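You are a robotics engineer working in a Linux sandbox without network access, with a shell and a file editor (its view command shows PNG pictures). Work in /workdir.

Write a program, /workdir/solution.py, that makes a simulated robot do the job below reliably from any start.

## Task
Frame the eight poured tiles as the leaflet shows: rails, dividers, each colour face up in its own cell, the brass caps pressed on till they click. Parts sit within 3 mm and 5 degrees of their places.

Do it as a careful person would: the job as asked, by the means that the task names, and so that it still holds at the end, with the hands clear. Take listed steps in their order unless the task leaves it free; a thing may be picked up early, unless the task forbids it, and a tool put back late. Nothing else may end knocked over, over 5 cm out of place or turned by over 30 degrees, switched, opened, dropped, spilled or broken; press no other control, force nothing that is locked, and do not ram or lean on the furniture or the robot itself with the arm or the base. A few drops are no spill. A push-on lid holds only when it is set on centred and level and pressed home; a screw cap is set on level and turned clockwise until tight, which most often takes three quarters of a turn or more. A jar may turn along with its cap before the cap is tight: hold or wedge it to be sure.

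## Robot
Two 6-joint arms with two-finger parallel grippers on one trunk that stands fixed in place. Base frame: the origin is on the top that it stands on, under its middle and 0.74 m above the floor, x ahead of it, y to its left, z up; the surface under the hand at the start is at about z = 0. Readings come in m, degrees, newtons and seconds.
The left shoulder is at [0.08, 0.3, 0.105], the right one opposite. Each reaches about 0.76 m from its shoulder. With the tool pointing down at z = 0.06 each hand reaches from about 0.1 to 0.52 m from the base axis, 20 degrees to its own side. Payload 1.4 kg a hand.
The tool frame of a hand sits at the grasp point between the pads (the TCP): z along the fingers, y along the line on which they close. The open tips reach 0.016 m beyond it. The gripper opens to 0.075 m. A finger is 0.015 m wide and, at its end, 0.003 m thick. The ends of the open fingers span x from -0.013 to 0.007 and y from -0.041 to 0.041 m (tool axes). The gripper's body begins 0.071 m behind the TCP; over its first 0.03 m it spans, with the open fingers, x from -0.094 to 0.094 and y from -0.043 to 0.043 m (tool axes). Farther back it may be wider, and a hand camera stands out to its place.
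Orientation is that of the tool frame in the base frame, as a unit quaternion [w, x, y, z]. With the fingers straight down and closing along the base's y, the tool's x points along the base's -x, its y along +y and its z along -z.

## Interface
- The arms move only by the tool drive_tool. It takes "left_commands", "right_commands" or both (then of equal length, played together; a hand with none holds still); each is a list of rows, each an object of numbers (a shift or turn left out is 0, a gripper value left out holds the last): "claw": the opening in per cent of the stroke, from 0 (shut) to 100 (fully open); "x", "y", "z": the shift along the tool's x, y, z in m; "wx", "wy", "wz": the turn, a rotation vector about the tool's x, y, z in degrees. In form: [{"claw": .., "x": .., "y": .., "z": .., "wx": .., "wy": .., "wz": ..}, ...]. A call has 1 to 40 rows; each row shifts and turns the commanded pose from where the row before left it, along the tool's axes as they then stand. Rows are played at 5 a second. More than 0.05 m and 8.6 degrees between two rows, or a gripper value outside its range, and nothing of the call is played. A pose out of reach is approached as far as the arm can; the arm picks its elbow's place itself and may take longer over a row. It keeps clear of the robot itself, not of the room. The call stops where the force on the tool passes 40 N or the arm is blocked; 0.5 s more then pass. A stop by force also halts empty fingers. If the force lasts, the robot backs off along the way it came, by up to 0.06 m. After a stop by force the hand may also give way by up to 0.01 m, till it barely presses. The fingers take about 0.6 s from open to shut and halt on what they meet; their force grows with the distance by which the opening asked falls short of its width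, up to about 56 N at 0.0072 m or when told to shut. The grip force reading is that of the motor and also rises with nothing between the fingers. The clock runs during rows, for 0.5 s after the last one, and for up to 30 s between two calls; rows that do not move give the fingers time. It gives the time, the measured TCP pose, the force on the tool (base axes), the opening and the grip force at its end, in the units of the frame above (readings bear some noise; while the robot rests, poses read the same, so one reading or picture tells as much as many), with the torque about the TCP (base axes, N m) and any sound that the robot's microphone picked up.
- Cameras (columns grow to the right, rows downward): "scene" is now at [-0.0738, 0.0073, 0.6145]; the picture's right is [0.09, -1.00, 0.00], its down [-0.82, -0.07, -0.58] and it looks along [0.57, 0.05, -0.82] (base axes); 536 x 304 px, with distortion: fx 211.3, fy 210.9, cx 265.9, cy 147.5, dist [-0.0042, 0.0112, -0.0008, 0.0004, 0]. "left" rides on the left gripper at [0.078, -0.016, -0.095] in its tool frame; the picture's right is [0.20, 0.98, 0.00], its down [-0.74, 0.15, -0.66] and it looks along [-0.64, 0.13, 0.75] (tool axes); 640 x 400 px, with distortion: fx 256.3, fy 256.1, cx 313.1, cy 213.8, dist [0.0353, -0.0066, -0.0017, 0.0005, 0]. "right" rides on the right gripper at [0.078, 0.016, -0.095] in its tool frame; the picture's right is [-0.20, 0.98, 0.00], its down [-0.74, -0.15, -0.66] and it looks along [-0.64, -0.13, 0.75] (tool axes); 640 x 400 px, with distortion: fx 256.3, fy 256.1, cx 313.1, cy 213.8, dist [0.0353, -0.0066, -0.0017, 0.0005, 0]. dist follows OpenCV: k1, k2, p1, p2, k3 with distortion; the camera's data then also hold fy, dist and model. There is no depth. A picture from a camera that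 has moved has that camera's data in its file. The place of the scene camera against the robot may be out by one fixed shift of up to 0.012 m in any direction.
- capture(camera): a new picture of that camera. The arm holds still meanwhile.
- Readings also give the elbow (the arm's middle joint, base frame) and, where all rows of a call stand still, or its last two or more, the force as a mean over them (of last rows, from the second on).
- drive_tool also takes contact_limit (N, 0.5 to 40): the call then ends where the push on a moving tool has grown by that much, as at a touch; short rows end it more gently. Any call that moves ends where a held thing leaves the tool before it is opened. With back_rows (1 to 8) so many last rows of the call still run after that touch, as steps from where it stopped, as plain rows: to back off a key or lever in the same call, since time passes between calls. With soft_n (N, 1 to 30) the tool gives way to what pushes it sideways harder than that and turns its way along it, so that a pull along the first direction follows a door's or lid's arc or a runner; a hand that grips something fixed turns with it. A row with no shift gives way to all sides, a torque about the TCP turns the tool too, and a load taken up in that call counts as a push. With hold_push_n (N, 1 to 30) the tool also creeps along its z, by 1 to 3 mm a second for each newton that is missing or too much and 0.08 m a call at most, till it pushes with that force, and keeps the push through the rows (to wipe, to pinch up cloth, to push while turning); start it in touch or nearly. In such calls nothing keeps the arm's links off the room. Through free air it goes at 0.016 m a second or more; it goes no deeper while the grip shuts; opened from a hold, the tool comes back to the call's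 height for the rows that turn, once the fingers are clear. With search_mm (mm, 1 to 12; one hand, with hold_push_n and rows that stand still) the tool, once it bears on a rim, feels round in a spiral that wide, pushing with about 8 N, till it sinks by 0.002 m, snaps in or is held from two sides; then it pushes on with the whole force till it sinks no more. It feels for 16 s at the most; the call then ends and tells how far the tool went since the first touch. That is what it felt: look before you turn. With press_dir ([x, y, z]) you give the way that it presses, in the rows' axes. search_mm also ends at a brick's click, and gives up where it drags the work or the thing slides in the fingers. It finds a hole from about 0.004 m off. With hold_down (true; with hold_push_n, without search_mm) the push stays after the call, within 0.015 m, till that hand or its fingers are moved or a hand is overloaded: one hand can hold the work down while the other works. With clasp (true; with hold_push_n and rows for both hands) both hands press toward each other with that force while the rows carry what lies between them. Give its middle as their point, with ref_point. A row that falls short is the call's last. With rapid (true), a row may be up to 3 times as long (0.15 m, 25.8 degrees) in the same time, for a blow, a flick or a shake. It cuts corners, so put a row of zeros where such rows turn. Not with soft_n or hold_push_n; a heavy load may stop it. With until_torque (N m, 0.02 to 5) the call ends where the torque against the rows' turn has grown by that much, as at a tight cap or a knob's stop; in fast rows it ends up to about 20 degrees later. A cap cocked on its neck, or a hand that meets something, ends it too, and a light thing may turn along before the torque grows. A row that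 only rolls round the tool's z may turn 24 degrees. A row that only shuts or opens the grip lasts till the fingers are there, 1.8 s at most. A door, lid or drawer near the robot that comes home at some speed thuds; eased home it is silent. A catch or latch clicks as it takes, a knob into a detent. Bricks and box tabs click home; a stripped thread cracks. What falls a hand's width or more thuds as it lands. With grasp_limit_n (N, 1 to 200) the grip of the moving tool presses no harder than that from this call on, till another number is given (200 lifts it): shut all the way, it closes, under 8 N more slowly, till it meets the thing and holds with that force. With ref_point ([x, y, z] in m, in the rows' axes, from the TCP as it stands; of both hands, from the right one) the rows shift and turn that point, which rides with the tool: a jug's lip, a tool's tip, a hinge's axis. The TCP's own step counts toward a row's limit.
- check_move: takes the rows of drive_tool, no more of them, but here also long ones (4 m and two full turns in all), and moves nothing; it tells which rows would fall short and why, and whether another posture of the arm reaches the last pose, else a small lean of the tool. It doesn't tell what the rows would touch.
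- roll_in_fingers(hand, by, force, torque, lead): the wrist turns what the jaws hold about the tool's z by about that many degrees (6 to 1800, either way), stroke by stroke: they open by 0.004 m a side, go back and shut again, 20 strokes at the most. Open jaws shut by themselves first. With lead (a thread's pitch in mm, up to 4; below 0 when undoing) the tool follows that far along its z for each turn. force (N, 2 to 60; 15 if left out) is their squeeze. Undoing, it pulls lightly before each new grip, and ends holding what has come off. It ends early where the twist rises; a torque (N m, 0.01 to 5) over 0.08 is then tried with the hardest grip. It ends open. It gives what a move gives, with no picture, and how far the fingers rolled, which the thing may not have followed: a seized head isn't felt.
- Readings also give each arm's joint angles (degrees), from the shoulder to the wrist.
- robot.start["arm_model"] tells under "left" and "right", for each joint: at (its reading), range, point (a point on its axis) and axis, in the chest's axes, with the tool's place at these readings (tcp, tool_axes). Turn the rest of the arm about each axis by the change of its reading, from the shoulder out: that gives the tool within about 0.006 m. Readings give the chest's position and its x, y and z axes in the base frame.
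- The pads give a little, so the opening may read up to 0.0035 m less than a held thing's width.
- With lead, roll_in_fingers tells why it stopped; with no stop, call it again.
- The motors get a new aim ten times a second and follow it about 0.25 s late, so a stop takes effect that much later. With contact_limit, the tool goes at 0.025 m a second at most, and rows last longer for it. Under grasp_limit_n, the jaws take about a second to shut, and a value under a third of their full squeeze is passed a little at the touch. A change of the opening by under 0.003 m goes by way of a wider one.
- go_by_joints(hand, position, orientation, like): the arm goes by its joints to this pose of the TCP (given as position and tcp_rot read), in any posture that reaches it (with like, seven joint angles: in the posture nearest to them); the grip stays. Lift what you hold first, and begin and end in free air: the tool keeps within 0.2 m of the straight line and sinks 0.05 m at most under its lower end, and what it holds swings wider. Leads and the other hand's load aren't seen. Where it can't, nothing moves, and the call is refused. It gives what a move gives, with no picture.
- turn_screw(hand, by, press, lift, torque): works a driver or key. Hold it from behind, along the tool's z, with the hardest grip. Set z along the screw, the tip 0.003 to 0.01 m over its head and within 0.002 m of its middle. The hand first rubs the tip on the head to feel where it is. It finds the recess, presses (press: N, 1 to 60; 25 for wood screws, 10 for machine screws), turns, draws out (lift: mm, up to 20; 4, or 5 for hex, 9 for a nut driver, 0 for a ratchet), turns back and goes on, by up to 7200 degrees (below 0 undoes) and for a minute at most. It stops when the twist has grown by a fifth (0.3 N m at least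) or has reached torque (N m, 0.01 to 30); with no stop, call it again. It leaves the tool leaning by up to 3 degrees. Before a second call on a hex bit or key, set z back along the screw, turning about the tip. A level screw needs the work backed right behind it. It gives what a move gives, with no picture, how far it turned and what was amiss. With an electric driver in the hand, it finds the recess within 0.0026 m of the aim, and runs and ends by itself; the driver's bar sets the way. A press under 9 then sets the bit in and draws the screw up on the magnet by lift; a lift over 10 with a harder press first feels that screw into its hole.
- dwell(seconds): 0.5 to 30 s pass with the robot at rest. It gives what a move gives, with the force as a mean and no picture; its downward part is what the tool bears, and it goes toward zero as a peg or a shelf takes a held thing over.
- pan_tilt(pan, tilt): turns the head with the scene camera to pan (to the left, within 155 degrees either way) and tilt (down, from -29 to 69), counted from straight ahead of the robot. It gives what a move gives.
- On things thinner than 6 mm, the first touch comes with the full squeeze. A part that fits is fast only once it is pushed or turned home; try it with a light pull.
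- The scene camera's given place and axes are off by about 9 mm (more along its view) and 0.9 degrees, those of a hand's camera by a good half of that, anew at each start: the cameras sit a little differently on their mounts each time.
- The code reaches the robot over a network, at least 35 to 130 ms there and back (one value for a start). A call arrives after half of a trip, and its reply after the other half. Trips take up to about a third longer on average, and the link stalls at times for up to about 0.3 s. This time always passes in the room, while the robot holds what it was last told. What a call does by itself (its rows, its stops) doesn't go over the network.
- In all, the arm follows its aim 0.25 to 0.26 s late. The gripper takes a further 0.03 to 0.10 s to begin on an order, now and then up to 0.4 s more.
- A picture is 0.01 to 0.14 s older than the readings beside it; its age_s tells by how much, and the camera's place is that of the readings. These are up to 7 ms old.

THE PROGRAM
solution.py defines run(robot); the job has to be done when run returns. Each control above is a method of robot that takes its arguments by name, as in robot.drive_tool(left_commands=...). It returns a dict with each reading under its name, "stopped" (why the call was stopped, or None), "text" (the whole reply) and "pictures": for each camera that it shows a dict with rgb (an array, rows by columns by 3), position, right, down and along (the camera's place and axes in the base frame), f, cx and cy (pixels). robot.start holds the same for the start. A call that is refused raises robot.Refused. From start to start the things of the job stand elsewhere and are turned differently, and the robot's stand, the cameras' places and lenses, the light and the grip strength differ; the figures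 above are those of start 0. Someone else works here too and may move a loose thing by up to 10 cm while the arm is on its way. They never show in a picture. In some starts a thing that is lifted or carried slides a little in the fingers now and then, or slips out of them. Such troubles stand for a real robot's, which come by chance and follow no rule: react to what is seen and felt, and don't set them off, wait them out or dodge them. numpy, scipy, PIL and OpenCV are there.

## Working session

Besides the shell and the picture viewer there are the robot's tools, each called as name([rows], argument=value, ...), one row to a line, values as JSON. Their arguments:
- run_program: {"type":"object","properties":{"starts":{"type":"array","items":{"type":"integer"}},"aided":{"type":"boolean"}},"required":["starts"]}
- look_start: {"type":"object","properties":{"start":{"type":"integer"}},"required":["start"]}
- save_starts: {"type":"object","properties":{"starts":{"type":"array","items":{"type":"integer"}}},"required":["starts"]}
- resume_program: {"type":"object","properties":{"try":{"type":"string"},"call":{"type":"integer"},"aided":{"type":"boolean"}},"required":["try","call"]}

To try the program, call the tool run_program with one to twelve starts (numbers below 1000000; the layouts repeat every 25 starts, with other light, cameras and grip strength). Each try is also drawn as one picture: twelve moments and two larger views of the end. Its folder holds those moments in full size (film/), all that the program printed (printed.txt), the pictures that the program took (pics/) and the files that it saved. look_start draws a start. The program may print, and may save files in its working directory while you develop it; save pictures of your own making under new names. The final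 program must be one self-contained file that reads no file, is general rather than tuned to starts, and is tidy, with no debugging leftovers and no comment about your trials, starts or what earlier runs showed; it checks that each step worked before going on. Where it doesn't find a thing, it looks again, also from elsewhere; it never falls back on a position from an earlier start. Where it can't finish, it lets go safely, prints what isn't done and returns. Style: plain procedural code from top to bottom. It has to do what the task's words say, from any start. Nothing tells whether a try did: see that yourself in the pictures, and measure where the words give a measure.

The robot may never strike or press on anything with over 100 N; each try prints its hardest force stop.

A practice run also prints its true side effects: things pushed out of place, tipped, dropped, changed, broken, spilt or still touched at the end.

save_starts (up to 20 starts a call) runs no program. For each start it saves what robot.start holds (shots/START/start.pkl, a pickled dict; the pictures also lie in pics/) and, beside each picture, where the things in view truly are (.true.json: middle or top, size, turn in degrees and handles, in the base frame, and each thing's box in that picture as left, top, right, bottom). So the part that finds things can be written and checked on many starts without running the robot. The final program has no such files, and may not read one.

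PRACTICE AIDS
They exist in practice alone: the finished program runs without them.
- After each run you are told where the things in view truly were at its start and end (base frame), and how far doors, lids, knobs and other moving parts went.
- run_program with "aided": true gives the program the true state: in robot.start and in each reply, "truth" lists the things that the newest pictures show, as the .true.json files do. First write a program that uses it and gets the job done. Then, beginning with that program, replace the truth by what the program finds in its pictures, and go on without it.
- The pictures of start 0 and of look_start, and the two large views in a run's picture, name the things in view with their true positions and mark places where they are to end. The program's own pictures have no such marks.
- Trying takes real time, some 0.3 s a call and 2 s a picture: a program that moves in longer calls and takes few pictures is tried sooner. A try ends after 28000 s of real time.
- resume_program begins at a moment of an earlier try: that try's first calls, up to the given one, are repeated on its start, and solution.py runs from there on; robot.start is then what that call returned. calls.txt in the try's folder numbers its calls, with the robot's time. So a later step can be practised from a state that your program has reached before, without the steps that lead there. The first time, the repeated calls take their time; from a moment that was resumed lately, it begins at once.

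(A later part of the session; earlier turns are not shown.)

```bash
cd /workdir; cat src/p4*.py src/p5*.py
```

```text
# ---------------------------------------------------------------- finding things

KIND_COLOUR = {"nest": "dark", **{colour: colour for colour in TILES}, "long rail": "brown", "short rail": "brown",
               "long divider": "white", "short divider": "white", "cap": "brass"}
# The parts lie within this reach of the nest: (x from, x to, y from, y to).
KIT_AREA = np.array([-0.42, 0.38, -0.53, 0.53])
CELL = 2 * MM
BOARD_PLAY = spread((0.4, 0.4, 0.05), (0.02, 0.02, 0.15))
MAP_CORNER, MAP_SIZE = np.array([-0.2, -1.2]), (550, 1200)


def cover(view, mask, bodies):
    """Blanks the outlines of bodies in a mask, but not the face of the board, where things may lie."""
    for solids, frame, _ in bodies:
        for part in solids[solids is SHAPES["board"]:]:
            points = apply(frame, part["edges"][:, :3])
            if (points[:, 2] > 0.012).any():
                pixels = np.round(project(view, points[points[:, 2] > 0.012])).astype(np.int32)
                cv2.fillConvexPoly(mask, cv2.convexHull(pixels), 0)
    return mask


def clear_of_arms(view):
    """The pixels of a scene picture that the arms do not cover."""
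    clear = np.ones(view["image"].shape[:2], np.uint8)
    for hand in HANDS:
        tool, points, _ = chain(world[hand], world[hand]["joints"])
        corners = np.vstack([points[0] * (1, 1, 0), points, tool[:3, 3]])
        for point in apply(inverse(camera_pose(view)), np.linspace(corners[:-1], corners[1:], 12).reshape(-1, 3)):
            radius = 0.045 * view["f"] * np.linalg.norm(point) / max(point[2], 0.05) ** 2
            cv2.circle(clear, project(view, point).astype(int).tolist(), int(radius), 0, -1)
    return clear


def chance_of(view, name):
    """For each pixel, how much it looks like the table or like the top of a thing of this colour."""
    if "chances" not in view:
        image = cv2.GaussianBlur(view["image"], (0, 0), 0.3 if view["camera"] == "scene" else 1.2)
        light, red, yellow = cv2.split(tint(image) - tint(TABLE))
        hue, depth, value = cv2.split(cv2.cvtColor(image, cv2.COLOR_RGB2HSV))
        plain = ramp(np.abs(red), 0.3, 0.15)
        pale = ramp(light, 0.05, 0.12) * ramp(np.abs(red + 0.15), 0.35, 0.25)
        chances = view["chances"] = {
            "table": ramp(np.abs(light + 0.05), 0.2, 0.13) * ramp(np.abs(yellow), 0.3, 0.18) * plain,
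            "bare": np.float32((np.abs(light + 0.06) < 0.15) & (np.abs(yellow - 0.03) < 0.15) & (np.abs(red) < 0.11)),
            "dark": ramp(light, -0.06, -0.18),
            "white": pale * ramp(yellow, -0.08, -0.22),
            "cream": pale * ramp(yellow, -0.36, -0.24) * ramp(yellow, 0.12, 0.02),
            "brown": ramp(light, -0.14, -0.28) * ramp(red, -0.1, 0.02) * ramp(red, 0.7, 0.5) * (
                ramp(light, -0.95, -0.75) * ramp(yellow, 0.45, 0.25) if view["camera"] == "scene"
                else ramp(light, -1.4, -1.2) * ramp(red - yellow, 0.0, 0.2)),
            "brass": ramp(yellow, 0.2, 0.45) * ramp(light, -0.03, -0.12) * ramp(np.abs(hue - 40), 18, 12)}
        for colour in set(TILES) - {"cream"}:
            own = cv2.cvtColor(np.float32([[COLOURS[colour]]]), cv2.COLOR_RGB2HSV)[0, 0]
            chances[colour] = ramp(np.abs((hue - own[0] + 180) % 360 - 180), *((16, 11) if colour in (
                "red", "pink", "gold") else (30, 20))) * ramp(value / own[2], 0.55, 0.7)
            chances[colour] *= ramp(depth, 0.42, 0.52) if colour in ("gold", "red") else ramp(depth, 0.15, 0.27)
    return view["chances"][name]


def from_above(view, image, corner, size, height):
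    """An image of a view laid out on the plane at this height; rows run along x and columns along y."""
    points = np.dstack([corner + np.stack(np.indices(size), -1) * CELL, np.full(size, height)])
    camera = camera_pose(view)
    steep = np.linalg.norm(points - camera[:3, 3], axis=-1) < 3.5 * (camera[2, 3] - height)
    return sample(image, np.where(steep[..., None], project(view, apply(inverse(camera), points)), -1e4))


def templates(kind, yaw):
    """Weights over the top of a thing and over a band around it."""
    length, width = HALF[kind][:2]
    reach = int((np.hypot(length, width) + 0.014) / CELL)
    x, y = np.meshgrid(*[np.arange(-reach, reach + 1) * CELL] * 2, indexing="ij")
    along, across = np.abs(x * np.cos(yaw) + y * np.sin(yaw)), np.abs(y * np.cos(yaw) - x * np.sin(yaw))
    outside = np.hypot(x, y) - length if kind == "cap" else np.maximum(along - length, across - width)
    inside = np.clip(-outside / CELL + 0.3, 0, 1) * (outside > (-0.009 if kind == "nest" else -1))
    band = (outside > (0.006 if kind == "cap" else 0.003)) & (outside < 0.011) | (
        (kind == "nest") & (outside < -0.015) & (outside > -0.025))
    band = band * np.where((along > length) & (across < width) & (length > 2 * width), 4.0, 1.0)
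    return (inside / inside.sum()).astype(np.float32), (band / band.sum()).astype(np.float32)


def spot(view, kind, area):
    """Places in an area where a view shows a thing of this kind that is not yet known, as (score, pose)."""
    corner, size = area[::2], tuple(((area[1::2] - area[::2]) / CELL).astype(int))
    seen = cv2.erode(cover(view, view["clear"].copy(), bodies_in(view)), np.ones((3, 3))).astype(np.float32)
    chance = chance_of(view, KIND_COLOUR[kind])
    foreign = chance + (kind != "nest") * 0.3 * (1 - chance_of(view, "table"))
    layers = np.dstack([1.4 * chance - 0.4, foreign]) * seen[..., None] - np.float32([0.2, 0]) * (1 - seen[..., None])
    layers = from_above(view, layers, corner, size, HALF[kind][2] * (1 if kind == "cap" else 2))
    rows, columns = np.nonzero(cv2.blur(layers[..., 0], (3, 3)) > 0.3)
    if not len(rows):
        return []
    pad = int(HALF[kind][0] / CELL) + 8
    low = np.maximum([rows.min() - pad, columns.min() - pad], 0)
    layers = cv2.split(layers[low[0]:rows.max() + pad, low[1]:columns.max() + pad])
    yaws = np.arange(0, symmetry(kind), 0.004 / HALF[kind][0])
    best, best_yaw = np.full(layers[0].shape, -1.0), np.zeros(layers[0].shape)
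    for yaw in yaws[np.abs(np.sin(yaws)) < 0.4] if kind == "nest" else yaws:
        inside, band = (cv2.filter2D(layer, -1, weights, borderType=cv2.BORDER_CONSTANT)
                        for layer, weights in zip(layers, templates(kind, yaw)))
        best_yaw[inside - band > best], best = yaw, np.maximum(best, inside - band)
    peaks = np.argwhere((best > 0.15) & (best >= cv2.dilate(best, np.ones((9, 9)))))
    return [(best[r, c], flat_pose(*(corner + (low + (r, c)) * CELL), HALF[kind][2], best_yaw[r, c])) for r, c in peaks]


def symmetry(kind):
    """The least turn that leaves a thing looking the same."""
    return 15 * DEG if kind == "cap" else np.pi / 2 if kind in TILES else np.pi


def footprint(thing, corner, grow):
    points = apply(thing["pose"], (HALF[thing["kind"]] + grow) * [(1, 1, 0), (1, -1, 0), (-1, -1, 0), (-1, 1, 0)])
    return np.round((points[:, :2] - corner) / CELL).astype(np.int32)[:, ::-1]


def distance_to(things, points):
    """Distance from points to the nearest of these things, taken as boxes; below 0 inside one."""
    least = np.full(points.shape[:-1], 1.0)
    for thing in things:
        beyond = np.abs((points - thing["pose"][:3, 3]) @ thing["pose"][:3, :3]) - HALF[thing["kind"]]
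        least = np.minimum(least, np.linalg.norm(np.maximum(beyond, 0), axis=-1) + np.minimum(beyond.max(-1), 0))
    return least


def standing(but=None):
    return [thing for thing in world["things"] if thing["state"] in ("loose", "set") and thing is not but]


def spine(kind):
    """Points along the middle of a thing, a half width short of its ends."""
    return np.linspace(-1, 1, 25)[:, None] * X * (HALF[kind][0] - HALF[kind][1])


def kit_area():
    return KIT_AREA + np.repeat(world["nest"]["pose"][:2, 3], 2)


def lost(kind=None):
    return [thing for thing in world["things"] if thing["state"] == "lost" and kind in (None, thing["kind"])]


def resting_pose(kind, frame):
    """The level pose at which a thing would rest here, on the table or on what lies there."""
    points = apply(frame, spine(kind)) * (1, 1, 0)
    tops = [thing["pose"][2, 3] + HALF[thing["kind"]][2] for thing in standing()
            if distance_to([thing], points + Z * thing["pose"][2, 3]).min() < 0]
    return flat_pose(*frame[:2, 3], max(tops + [0]) + HALF[kind][2], yaw_of(frame))


def find_lost(view, area):
    """Looks for the lost parts in a view, the likeliest first; their edges must fit. Tells whether any was found."""
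    count, camera = len(lost()), camera_pose(view)
    found = [(score, frame, kind) for kind in KIND_COLOUR if lost(kind) for score, frame in spot(view, kind, area)]
    for score, frame, kind in sorted(found, key=lambda entry: -entry[0]):
        points = apply(frame, spine(kind))
        free = distance_to(standing()[2:], points).min() > 0.5 * HALF[kind][1]
        ends = project(view, apply(inverse(camera) @ frame, np.outer((-1, 1), X) * (HALF[kind][0] + 3 * MM)))
        whole = ((ends > 0) & (ends < view["clear"].shape[::-1])).all()
        if lost(kind) and free and whole and np.median(room_at(points)) > -0.025 - 2 * HALF[kind][1]:
            level = resting_pose(kind, frame)
            level[:2, 3] += (camera - level)[:2, 3] * (level - frame)[2, 3] / camera[2, 3]
            fitted, samples, share = fit_alone(view, SHAPES[kind], inverse(camera) @ level, bodies_in(view),
                                               np.diag(spread((8, 8, 0.1), (0.1, 0.1, 6)) ** 2), stages_for(view))
            if samples >= 5 and share > 0.5 and share + score > 0.95:
                lay(lost(kind)[0], camera @ fitted, 6, 0.003 / HALF[kind][0] / DEG)
    return len(lost()) < count


def find_board(view):
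    """Finds the nest with the board in it. From then on the nest is the fixed point of the filter."""
    nest, board = world["nest"], world["board"]
    nest["state"] = board["state"] = "lost"
    score, frame = max(spot(view, "nest", np.array([0.0, 0.8, -0.8, 0.8])), key=lambda entry: entry[0], default=(0, 0))
    if score < 0.3:
        return False
    lay(nest, frame @ flat_pose(0, 0, 0, np.pi * (frame[0, 0] < 0)), 20, 3)
    in_nest = pose(Z * (BOARD_TOP - HALF["board"][2] - HALF["nest"][2]))
    tie(board, in_nest, nest, BOARD_PLAY)
    if not study(view):
        return False
    nest["state"] = "set"
    forget(nest["slot"], spread(0.02, 0.01))
    tie(board, in_nest, nest, BOARD_PLAY)
    return True


def wide_patches(mask, width, area):
    """The parts of a mask that are at least so wide and so large, in cells."""
    _, patches, sizes, _ = cv2.connectedComponentsWithStats(
        cv2.morphologyEx(mask.astype(np.uint8), cv2.MORPH_OPEN, np.ones((width, width))))
    return np.uint8((patches > 0) & (sizes[patches, cv2.CC_STAT_AREA] > area))


def map_table(view):
    """Adds the bare table that a view shows to the map; all else may be something tall."""
    bare = from_above(view, chance_of(view, "bare") * view["clear"], MAP_CORNER, MAP_SIZE, 0.0)
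    world["bare"] |= wide_patches(bare > 0.5, 7, 600)
    for thing in standing():
        cv2.fillConvexPoly(world["bare"], footprint(thing, MAP_CORNER, 0.012), 1)
    free = world["bare"].copy()
    for place in (world["left"]["points"][0, :2], world["right"]["points"][0, :2], np.zeros(2)):
        cv2.circle(free, ((place - MAP_CORNER) / CELL).astype(int)[::-1], 90, 1, -1)
    blocked = wide_patches(1 - free, 13, 900)
    world["room"] = CELL * (cv2.distanceTransform(1 - blocked, cv2.DIST_L2, 5)
                            - cv2.distanceTransform(blocked, cv2.DIST_L2, 5))


def room_at(points):
    """Distance on the map to the nearest place that is not known to be free; below 0 inside one."""
    cells = np.clip(((points[..., :2] - MAP_CORNER) / CELL).astype(int), 0, np.array(MAP_SIZE) - 1)
    return world["room"][cells[..., 0], cells[..., 1]]


# ---------------------------------------------------------------- clearance

TALL = 0.2
PEGS = np.array([(x, y, 14) for x in (69, -69) for y in (133, -133)]) * MM
HALF["peg"] = np.array([4, 4, 10]) * MM
# Balls (x, y, z, radius) in the tool's frame; a finger's y counts from its pad outward.
FINGER_BALLS = np.array([(6, 2, 15, 1), (-4, 2, 15, 1), (5, 3, 4, 2), (-4, 3, 4, 2), (-13, 3, 4, 2),
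                         (4, 4, -9, 3), (-9, 4, -9, 3), (-22, 4, -9, 3), (0, 8, -27, 7), (-18, 8, -27, 7),
                         (-36, 8, -27, 7), (-10, 15, -54, 18), (-70, 25, -62, 22)]) * MM
BODY_BALLS = np.array([(-43, 0, -100, 45), (-43, 0, -140, 35), (30, 0, -92, 22), (80, 12, -95, 21),
                       (80, -12, -95, 21)]) * MM


def hand_balls(opening):
    return np.vstack([(FINGER_BALLS + (0, opening / 2, 0, 0)) * (1, side, 1, 1) for side in (-1, 1)] + [BODY_BALLS])


def thing_balls(kind, frame):
    """Small balls that fill a thing's lower rim, in the frame that its pose is given in."""
    half = HALF[kind] - 3 * MM
    points = [(x, y, -half[2]) for x in np.linspace(-half[0], half[0], int(half[0] / 0.008) + 2) for y in (-half[1], half[1])]
    return np.c_[apply(frame, np.array(points)), np.full(len(points), 3 * MM)]


def obstacles(but=None):
    pegs = [{"kind": "peg", "pose": world["board"]["pose"] @ pose(place)} for place in PEGS]
    return standing(but) + pegs


def tall_distance(points):
    """Distance to whatever stands where the table is not bare. The leaflet behind the nest leans back."""
    behind = np.clip(points[..., 0] - world["nest"]["pose"][0, 3] - 0.1, 0, 0.5 * np.abs(points[..., 2]))
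    return np.maximum(room_at(points - behind[..., None] * X), points[..., 2] - TALL)


def foot_of(hand):
    return apply(step(world[hand]["errors"][10:16]), world[hand]["points"][:1])[0] * (1, 1, 0)


def rod_distance(points, start, end):
    span = (end - start)[..., None, :]
    offsets = points - start[..., None, :]
    share = np.clip((offsets * span).sum(-1, keepdims=True) / (span * span).sum(-1, keepdims=True), 0, 1)
    return np.linalg.norm(offsets - share * span, axis=-1)


def clearances(hand, joints, balls, things):
    """For each posture, the least distance to the table, to these things, and to tall things and the robot."""
    tool, links, _ = true_chain(world[hand], joints)
    points, radii = apply(tool, balls[:, :3]), balls[:, 3]
    low, near = points[..., 2] - radii < 0.07, np.ones(points.shape[:-1])
    near[low] = distance_to(things, points[low])
    forearm = np.concatenate([links[..., 2:, :], (links[..., 2:3, :] + 2 * links[..., 3:4, :]) / 3], -2)
    solid_parts = [tall_distance(points), rod_distance(points, links[..., 1, :], links[..., 2, :]) - 0.035]
    solid_parts += [rod_distance(points, foot_of(side), foot_of(side) + Z * 0.11) - 0.04 for side in HANDS]
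    middle = (foot_of("left") + foot_of("right")) / 2 - X * 0.06
    post = middle, middle + Z * 0.6
    around = np.minimum((np.min(solid_parts + [rod_distance(points, *post) - 0.03], 0) - radii).min(-1),
                        np.minimum(tall_distance(forearm), rod_distance(forearm, *post) - 0.03).min(-1) - 0.04)
    return (points[..., 2] - radii).min(-1), (near - radii).min(-1), around


# ---------------------------------------------------------------- moving

PARK = np.radians([-145, 15, 50, 80, 90, 0])
STROKE = 0.075


def order(control, **arguments):
    """Works one of the robot's controls and notes the readings."""
    reply = getattr(world["robot"], control)(**arguments)
    if "left_position" in reply:
        world["reply"] = reply
        for hand in HANDS:
            axes = Rotation.from_quat(np.roll(reply[hand + "_tcp_rot"], -1)).as_matrix()
            guess = np.radians(reply[hand + "_joint angles"])[JOINTS]
            world[hand]["joints"] = solve(world[hand], pose(reply[hand + "_position"], axes), guess, chain)[0]
            if reply["stopped"]:
                world[hand]["aim"] = world[hand]["joints"]
    return reply


def tool_pose(hand):
    return true_chain(world[hand], world[hand]["joints"])[0]


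def opening_of(hand):
    return world["reply"][hand + "_opening"]


def held_by(hand):
    return next((thing for thing in world["things"] if thing["state"] == hand), None)


def pose_of(thing):
    return tool_pose(thing["state"]) @ thing["pose"] if thing["state"] in HANDS else thing["pose"]


def rows_along(hand, path, pace):
    """Rows that take the tool along a path of joint angles; at pace 1 they are about as long as allowed."""
    arm = world[hand]
    path = np.vstack([arm["aim"], path])
    dense = np.concatenate(np.linspace(path[:-1], path[1:], 30, axis=1))
    frames = chain(arm, dense)[0]
    lengths = np.linalg.norm((gap(frames[:-1], frames[1:]) / spread(45, 7.7)).reshape(-1, 2, 3), axis=2).max(1)
    counts = np.r_[0, np.cumsum(lengths / pace + 1e-9)]
    marks = np.linspace(0, counts[-1], int(counts[-1]) + 2)
    frames = chain(arm, np.transpose([np.interp(marks, counts, column) for column in dense.T]))[0]
    steps = gap(np.eye(4), inverse(frames[:-1]) @ frames[1:]) / (1, 1, 1, DEG, DEG, DEG)
    return [dict(zip(("x", "y", "z", "wx", "wy", "wz"), row.tolist())) for row in steps]


def play(hand, rows, **options):
    """Plays rows. Tells whether they ended at a touch; any other stop is a failure."""
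    for first in range(0, len(rows), 40):
        reply = order("drive_tool", **{hand + "_commands": rows[first:first + 40]}, **options)
        if reply["stopped"]:
            if not options:
                raise Failed(f"the {hand} arm stopped: {reply['stopped']}")
            return True
    return False


def follow(hand, path, pace, **options):
    """Moves along a path of joint angles. The arm ends a little off at random, so its aim follows only in part."""
    arm = world[hand]
    far = np.abs(path[-1] - arm["aim"]).max() > 10 * DEG
    touched = play(hand, rows_along(hand, path, pace), **options)
    arm["aim"] = arm["joints"] if touched or far else path[-1] + 0.4 * (arm["joints"] - path[-1])
    return touched


def set_claw(hand, opening):
    play(hand, [{"claw": float(np.clip(100 * opening / STROKE, 0, 100))}, {}])


def glide(hand, goal, pace=0.3, **options):
    """Takes the tool straight to a true pose."""
    start = tool_pose(hand)
    way = moved(start, gap(start, goal) * np.linspace(0.25, 1, 4)[:, None])
    joints, room = solve(world[hand], way, world[hand]["joints"])
    if room.min() < -0.5 * DEG:
        raise Failed(f"the {hand} arm can't reach that far")
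    return follow(hand, joints, pace, **options)


def outward(hand, places):
    way = (places - foot_of(hand)) * (1, 1, 0)
    return way / np.linalg.norm(way, axis=-1, keepdims=True)


def above(hand, frame, lift):
    """Joint angles for the tool this far over a pose, with the fingers leaning outward if the arm needs that."""
    leans = np.cross(outward(hand, frame[:3, 3]), Z) * np.arange(0, 30, 2)[:, None] * DEG
    joints, room = solve(world[hand], moved(frame, np.c_[np.tile(Z * lift, (len(leans), 1)), leans]))
    if room.max() < 0:
        raise Failed(f"the {hand} arm can't get over that place")
    return joints[np.argmax(np.minimum(room, 2 * DEG))]


def rise(hand, lift, pace=0.4):
    start = tool_pose(hand)
    follow(hand, [above(hand, start, lift * share) for share in (0.25, 0.5, 1)], pace)


def route(hand, goal):
    """A short path of joint angles to a goal that keeps the arm and its load clear of everything."""
    start, load, things = world[hand]["joints"], held_by(hand), obstacles()
    balls = hand_balls(opening_of(hand))[np.r_[0, 4:13, 13, 17:31]]
    balls = np.vstack([balls, thing_balls(load["kind"], load["pose"])]) if load else balls
    shares = np.linspace(0, 1, 13)[1:, None]
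    limits = world[hand]["range"] + (2 * DEG, -2 * DEG)
    limits[2, 0] = PARK[2]

    def margin(joints):
        table, near, around = clearances(hand, joints, balls, things)
        return np.minimum(np.minimum(table - 0.01, near), around)

    ends = margin(np.array([start, goal]))
    far = np.abs(goal - start).max()
    best = (-np.inf, None)
    for count, scatter in ((1, 0), (24, 4), (40, 10), (60, 20), (90, 35), (120, 35), (120, 50)):
        vias = np.linspace(start, goal, 4)[1:3] + scatter * DEG * (
            world["random"].normal(size=(count, 2, 6)) * (0.7, 0.6, 0.6, 0.6, 0.1, 0.7 * min(far, 1))
            - world["random"].random((count, 1, 1)) * (0, 1.5, -0.3, 0, 0, 0))
        corners = np.concatenate([np.tile(start, (count, 1, 1)), np.clip(vias, *limits.T), np.tile(goal, (count, 1, 1))], 1)
        paths = (corners[:, :-1, None] + shares * np.diff(corners, axis=1)[:, :, None]).reshape(count, -1, 6)
        needed = np.minimum(ends[0] - 2 * MM + 0.03 * np.abs(paths - start).max(-1),
                            ends[1] - 2 * MM + 0.03 * np.abs(paths - goal).max(-1))
        lack = np.minimum(margin(paths) - np.minimum(needed, 0.018), 0).min(1)
        scores = 1000 * lack - np.linalg.norm(np.diff(corners, axis=1) * (1, 2, 1, 0.5, 0.5, 0.3), axis=2).sum(1)
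        best = max(best, (scores.max(), corners[scores.argmax(), 1:]), key=lambda entry: entry[0])
        if lack[scores.argmax()] > -0.2 * MM:
            return best[1]
    if lack.max() < -8 * MM:
        raise Failed(f"no clear way for the {hand} arm")
    return best[1]


def is_parked(hand):
    return np.abs(world[hand]["joints"] - PARK).max() < 20 * DEG


def park(hands):
    for hand in hands:
        if not is_parked(hand):
            follow(hand, route(hand, PARK), 1)


def travel(hand, goal):
    """Takes an arm to these joint angles, after the other arm has made room."""
    park([other for other in HANDS if other != hand])
    for _ in range(3):
        follow(hand, route(hand, goal), 0.7 if held_by(hand) else 1)
        if np.abs(world[hand]["joints"] - goal).max() < 2.5 * DEG:
            return
    raise Failed(f"the {hand} arm did not get to its place")


def look(camera):
    view = make_view(camera, order("capture", camera=camera)["pictures"][camera])
    if camera != "scene":
        world[camera]["joints"] = view["joints"]
    view["matched"] = world["nest"]["state"] != "lost" and study(view)
    return view
```

```bash
cd /workdir; cat src/p6*.py src/p7*.py
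```

```text
# ---------------------------------------------------------------- looking around

def view_over(hand, point, distance, across):
    """Joint angles from which the hand's camera sees a point from about this far, aslant along across; or None."""
    way = outward(hand, point)
    yaws, pitches = (grid.ravel() * DEG for grid in np.meshgrid(np.arange(-90, 91, 15), np.arange(-10, 51, 10)))
    axes = turn(np.cross(way, Z) * pitches[:, None]) @ turn(Z * (np.arctan2(way[1], way[0]) + yaws[:, None])) @ DOWN
    joints, room = solve(world[hand], pose(point - axes @ (0.03, 0, distance), axes))
    least = np.min(clearances(hand, joints, hand_balls(STROKE), obstacles()), 0)
    slant = np.abs(axes @ (-0.048, 0, distance + 0.095) @ across) / (distance + 0.1)
    scores = 5 * np.minimum(slant, 0.6) - 0.3 * np.abs(yaws) - np.abs(pitches - 0.1)
    scores = np.where((room > 2 * DEG) & (least > 0.025), scores, -np.inf)
    return joints[scores.argmax()] if np.isfinite(scores.max()) else None


def glance(hand, point, distance):
    """Looks at a point of the table. Tells whether the hand could get there."""
    joints = view_over(hand, point, distance, np.zeros(3))
    if joints is not None:
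        travel(hand, joints)
        take_stock(look(hand))
    return joints is not None


def shows_table(view, thing):
    """Whether a view shows bare table where a good part of a thing's top should be."""
    half = HALF[thing["kind"]]
    top = np.array([(x, y, 1) for x in np.linspace(-0.8, 0.8, 9) for y in (-0.5, 0, 0.5)]) * half
    pixels = project(view, apply(inverse(camera_pose(view)) @ thing["pose"], top))
    return sample(chance_of(view, "table"), pixels[None]).mean() > 0.2


def take_stock(view):
    """Loose parts that a view shows to be gone are lost; lost ones that it shows are found."""
    if view["matched"]:
        for thing in standing():
            if thing["state"] == "loose" and thing["samples"] > 5 and thing["agreement"] < 0.4 and shows_table(view, thing):
                thing["state"] = "lost"
        map_table(view)
        if find_lost(view, kit_area()):
            study(view)
            map_table(view)
    return view


def overview():
    """Looks at everything with the scene camera, with both arms out of its way."""
    park(HANDS)
    return take_stock(look("scene"))


def find_camera(hand):
    """Learns where the camera sits against the fingers, from a picture taken at rest."""
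    arm, picture = world[hand], order("capture", camera=hand)["pictures"][hand]
    arm["nominal mount"] = arm["mount"] = inverse(chain(arm, arm["joints"])[0]) @ given_pose(picture)
    mount = find_mount(make_view(hand, picture), arm["nominal mount"], opening_of(hand))
    arm["mount"] = arm["mount"] if mount is None else mount
    return mount is not None


def survey():
    """Finds the hands' cameras, the board and the parts, and learns the errors of both arms."""
    for hand in HANDS:
        found = False
        for bearing in (world[hand]["joints"][0] / DEG, -100):
            follow(hand, np.radians([[bearing, 0, 70, 80, 90, 0]]), 1)
            set_claw(hand, STROKE)
            found = found or find_camera(hand)
        follow(hand, [PARK], 1)
        if not found and not find_camera(hand):
            raise Failed(f"the {hand} camera does not show the fingers")
    for pan in (world["robot"].start["head pan, tilt"][0], 0, 35, -35):
        order("pan_tilt", pan=pan, tilt=58)
        if find_board(look("scene")):
            break
    else:
        raise Failed("the board is not in sight")
    overview()
    middle = world["nest"]["pose"][:3, 3] * (1, 1, 0)
    for hand in HANDS:
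        way = outward(hand, middle)
        nearer = way * max(np.linalg.norm(middle - foot_of(hand)) - 0.5, 0)
        for shift, distance in ((0, 0.2), (0.14, 0.13), (-0.14, 0.13)):
            glance(hand, middle - nearer + np.cross(Z, way) * shift, distance)


def search(kind, near):
    """Looks for a lost part of this kind: around a point, then from the head, then all over the table."""
    count, area = len(lost(kind)), kit_area()
    grid = [np.array([x, y, 0]) for y in np.linspace(area[2] + 0.1, area[3] - 0.1, 5) for x in (0.58, 0.38, 0.18)]
    for point in [near, None] + sorted(grid, key=lambda point: np.linalg.norm(point - near)):
        if point is None:
            overview()
        else:
            hands = sorted(HANDS, key=lambda hand: np.linalg.norm(point - foot_of(hand)))
            any(glance(hand, point * (1, 1, 0), distance) for hand in hands for distance in (0.17, 0.24))
        if len(lost(kind)) < count:
            return


# ---------------------------------------------------------------- planning grasps

def seat(x, y, z, yaw):
    return flat_pose(x * MM, y * MM, z * MM + HALF["board"][2], yaw * DEG)


# The leaflet's steps. A place is a kind of part and its pose on the board; x is away from the robot, y to its left.
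CELLS = [(x, y) for x in (32, -32) for y in (96, 32, -32, -96)]
STEPS = [[("long rail", seat(x, 0, 6, 90)) for x in (69, -69)],
         [("short rail", seat(0, y, 6, 0)) for y in (133, -133)],
         [("cap", seat(x, y, 18.5, 0)) for x in (69, -69) for y in (133, -133)],
         [("long divider", seat(0, 0, 5, 90))],
         [("short divider", seat(0, y, 5, 0)) for y in (64, 0, -64)],
         [(colour, seat(x, y, 10, 0)) for colour, (x, y) in zip(TILES[:4], CELLS[:4])],
         [(colour, seat(x, y, 10, 0)) for colour, (x, y) in zip(TILES[4:], CELLS[4:])]]
# How far over its seat a part is free of the others.
ENTRY = {"long rail": 20, "short rail": 14, "cap": 8} | dict.fromkeys(("long divider", "short divider") + TILES, 12)
# Where the fingers take a part: from its middle toward the hand's camera, the best first, and over its bottom.
HOLDS = {"long rail": (70, 55, 88, 35, 105), "short rail": (15, 28, 0, 40), "long divider": (45, 32, 92, 70, 15),
         "short divider": (-17, -21, 22, 30, -30)} | dict.fromkeys(("cap",) + TILES, (0,))
TIP_HEIGHT = dict.fromkeys(HOLDS, 2.5) | dict.fromkeys(TILES, 13)
FINGER_GAP = 2.5 * MM


def twins(kind):
    """The turns that leave a thing looking the same."""
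    return pose(axes=turn(Z * np.arange(0, 2 * np.pi - 0.01, symmetry(kind))[:, None]))


def grasps(kind, rough):
    """Poses of the tool in a thing's frame, and what each costs. A rough grasp may also lean sideways."""
    holds = HOLDS[kind] + ((0, -30, HALF[kind][0] / MM - 14) if rough and len(HOLDS[kind]) > 1 else ())
    rolls = (0, -10, 10, -18, 18, -25, 25) if rough and len(holds) > 1 else (0,)
    rank, pitch, roll = (grid.ravel() for grid in np.meshgrid(range(len(holds)), np.arange(-15, 41, 5), rolls))
    axes = turn(X * roll[:, None] * DEG) @ turn(Y * pitch[:, None] * DEG) @ np.diag([1.0, -1, -1])
    side = HALF[kind][1] + FINGER_GAP + 3 * MM
    tips = apply(pose(axes=axes), np.array([(x * MM, y, 16 * MM) for x in (7, -5) for y in (side, -side)]))
    height = 2 if rough else TIP_HEIGHT[kind]
    places = np.c_[np.array(holds)[rank] * MM - tips[..., 0].mean(1), -tips[..., 1].mean(1),
                   height * MM - HALF[kind][2] - tips[..., 2].min(1)]
    return pose(places, axes), 0.25 * rank + ((pitch - 12) / 25) ** 2 + (roll / 10) ** 2


def strain(hand, frames, kind, lift, things):
    """What it costs to have the open fingers at these poses; infinite where that can't be."""
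    costs = np.full(frames.shape[:-2], np.inf)
    wrists = apply(frames, np.array([[-0.043, 0, -0.131]]))[..., 0, :] - foot_of(hand)
    facing = (frames[..., :2, 0] * wrists[..., :2]).sum(-1) < 0.55 * np.linalg.norm(wrists[..., :2], axis=-1)
    likely = facing & (np.linalg.norm(wrists, axis=-1) < 0.64)
    if likely.any():
        joints, room = solve(world[hand], np.stack([frames[likely], shifted(frames[likely], Z * lift)]))
        _, near, around = clearances(hand, joints[0], hand_balls(2 * (HALF[kind][1] + FINGER_GAP)), things)
        room = room.min(0) / DEG
        costs[likely] = np.where((room > 1.5) & (near > 0.3 * MM) & (around > 2 * MM), 1.5 * ramp(room, 8, 1.5)
                                 + 3 * ramp(near, 4 * MM, 0) ** 2 + 3 * ramp(around, 0.025, 0) ** 2, np.inf)
    return costs


def ways_to_hold(hand, kind, frames, tools, lift, things):
    """For each pose of a thing and each grasp, the least cost over the thing's twins, and which twin that is."""
    costs = strain(hand, frames[..., None, None, :, :] @ twins(kind) @ tools[:, None], kind, lift, things)
    return costs.min(-1), costs.argmin(-1)


def free_spots(thing):
    """Poses at which a thing could be put down on the way: on the bare table, or on the empty board."""
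    kind, area, random = thing["kind"], kit_area(), world["random"]
    places = np.c_[random.uniform(area[::2], area[1::2], (5000, 2)), np.full(5000, HALF[kind][2])]
    spots = pose(places, turn(Z * random.uniform(0, np.pi, (5000, 1))))
    points = apply(spots, spine(kind)[::3])
    width = HALF[kind][1] * (1.4 if kind in TILES else 1) + 0.016
    robot = np.min([np.linalg.norm(points - foot_of(hand), axis=-1) for hand in HANDS] + [
        np.linalg.norm(points, axis=-1) + 0.04], 0) - 0.12
    spots = spots[np.min([distance_to(obstacles(thing), points), room_at(points) - 0.01, robot], 0).min(-1) > width]
    boards = world["board"]["pose"] @ np.array([seat(x, y, HALF[kind][2] / MM, yaw) for x in (-25, 0, 25)
                                                for y in (-50, 0, 50) for yaw in range(0, 180, 30)])
    points = apply(boards, spine(kind))
    inside = (np.abs(apply(inverse(world["board"]["pose"]), points)[..., :2]) < (0.055, 0.135)).all((1, 2))
    return np.concatenate([spots[:150], boards[inside & (distance_to(obstacles(thing)[2:], points).min(1) > width)]])


def make_plan(thing, place, hands=HANDS):
    """The best way to take a thing straight to its place: hand, grasp, the thing's pose on the board, and cost."""
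    kind, others = thing["kind"], obstacles(thing)
    tools, costs = grasps(kind, False)
    plans = []
    for hand in hands:
        picks, first = ways_to_hold(hand, kind, thing["pose"], tools, 0.012, others)
        sets, last = ways_to_hold(hand, kind, world["board"]["pose"] @ place, tools, (ENTRY[kind] + 4) * MM, others)
        best = np.argmin(costs + picks + sets)
        cost = (costs + picks + sets)[best] + 0.3 * is_parked(hand)
        plans.append({"hand": hand, "cost": cost, "grasp": twins(kind)[first[best]] @ tools[best],
                      "place": place @ twins(kind)[last[best]] @ inverse(twins(kind)[first[best]])})
    return min(plans, key=lambda plan: plan["cost"])


def make_relay(thing, place, hands=HANDS):
    """The best way to take a thing to a free spot from which it can go to its place."""
    kind, others, spots = thing["kind"], obstacles(thing), free_spots(thing)
    tools, costs = grasps(kind, False)
    onward, plans = np.full(len(spots), np.inf), [{"cost": np.inf}]
    for hand in HANDS:
        sets = costs + ways_to_hold(hand, kind, world["board"]["pose"] @ place, tools, (ENTRY[kind] + 4) * MM, others)[0]
        few = np.argsort(sets)[:4]
        onward = np.minimum(onward, (sets[few] + ways_to_hold(hand, kind, spots, tools[few], 0.012, others)[0]).min(1))
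    spots, onward = spots[np.argsort(onward)[:60]], np.sort(onward)[:60]
    onward = onward + 2 * np.linalg.norm(spots[:, :3, 3] - thing["pose"][:3, 3], axis=1)
    tools, costs = grasps(kind, True)
    for hand in hands if len(spots) else ():
        picks, first = ways_to_hold(hand, kind, thing["pose"], tools, 0.008, others)
        few = np.argsort(costs + picks)[:6]
        puts, last = ways_to_hold(hand, kind, spots, tools[few], 0.012, others)
        totals = (costs + picks)[few] + puts + onward[:, None]
        where, how = np.unravel_index(totals.argmin(), totals.shape)
        twin = twins(kind)[first[few[how]]]
        plans.append({"hand": hand, "cost": totals.min() + 2, "grasp": twin @ tools[few[how]],
                      "spot": spots[where] @ twins(kind)[last[where, how]] @ inverse(twin)})
    return min(plans, key=lambda plan: plan["cost"])


def choose_plan(thing, place, hands=HANDS):
    plan = make_plan(thing, place, hands)
    if plan["cost"] > 4:
        plan = min(plan, make_relay(thing, place, hands), key=lambda plan: plan["cost"])
    return plan
```

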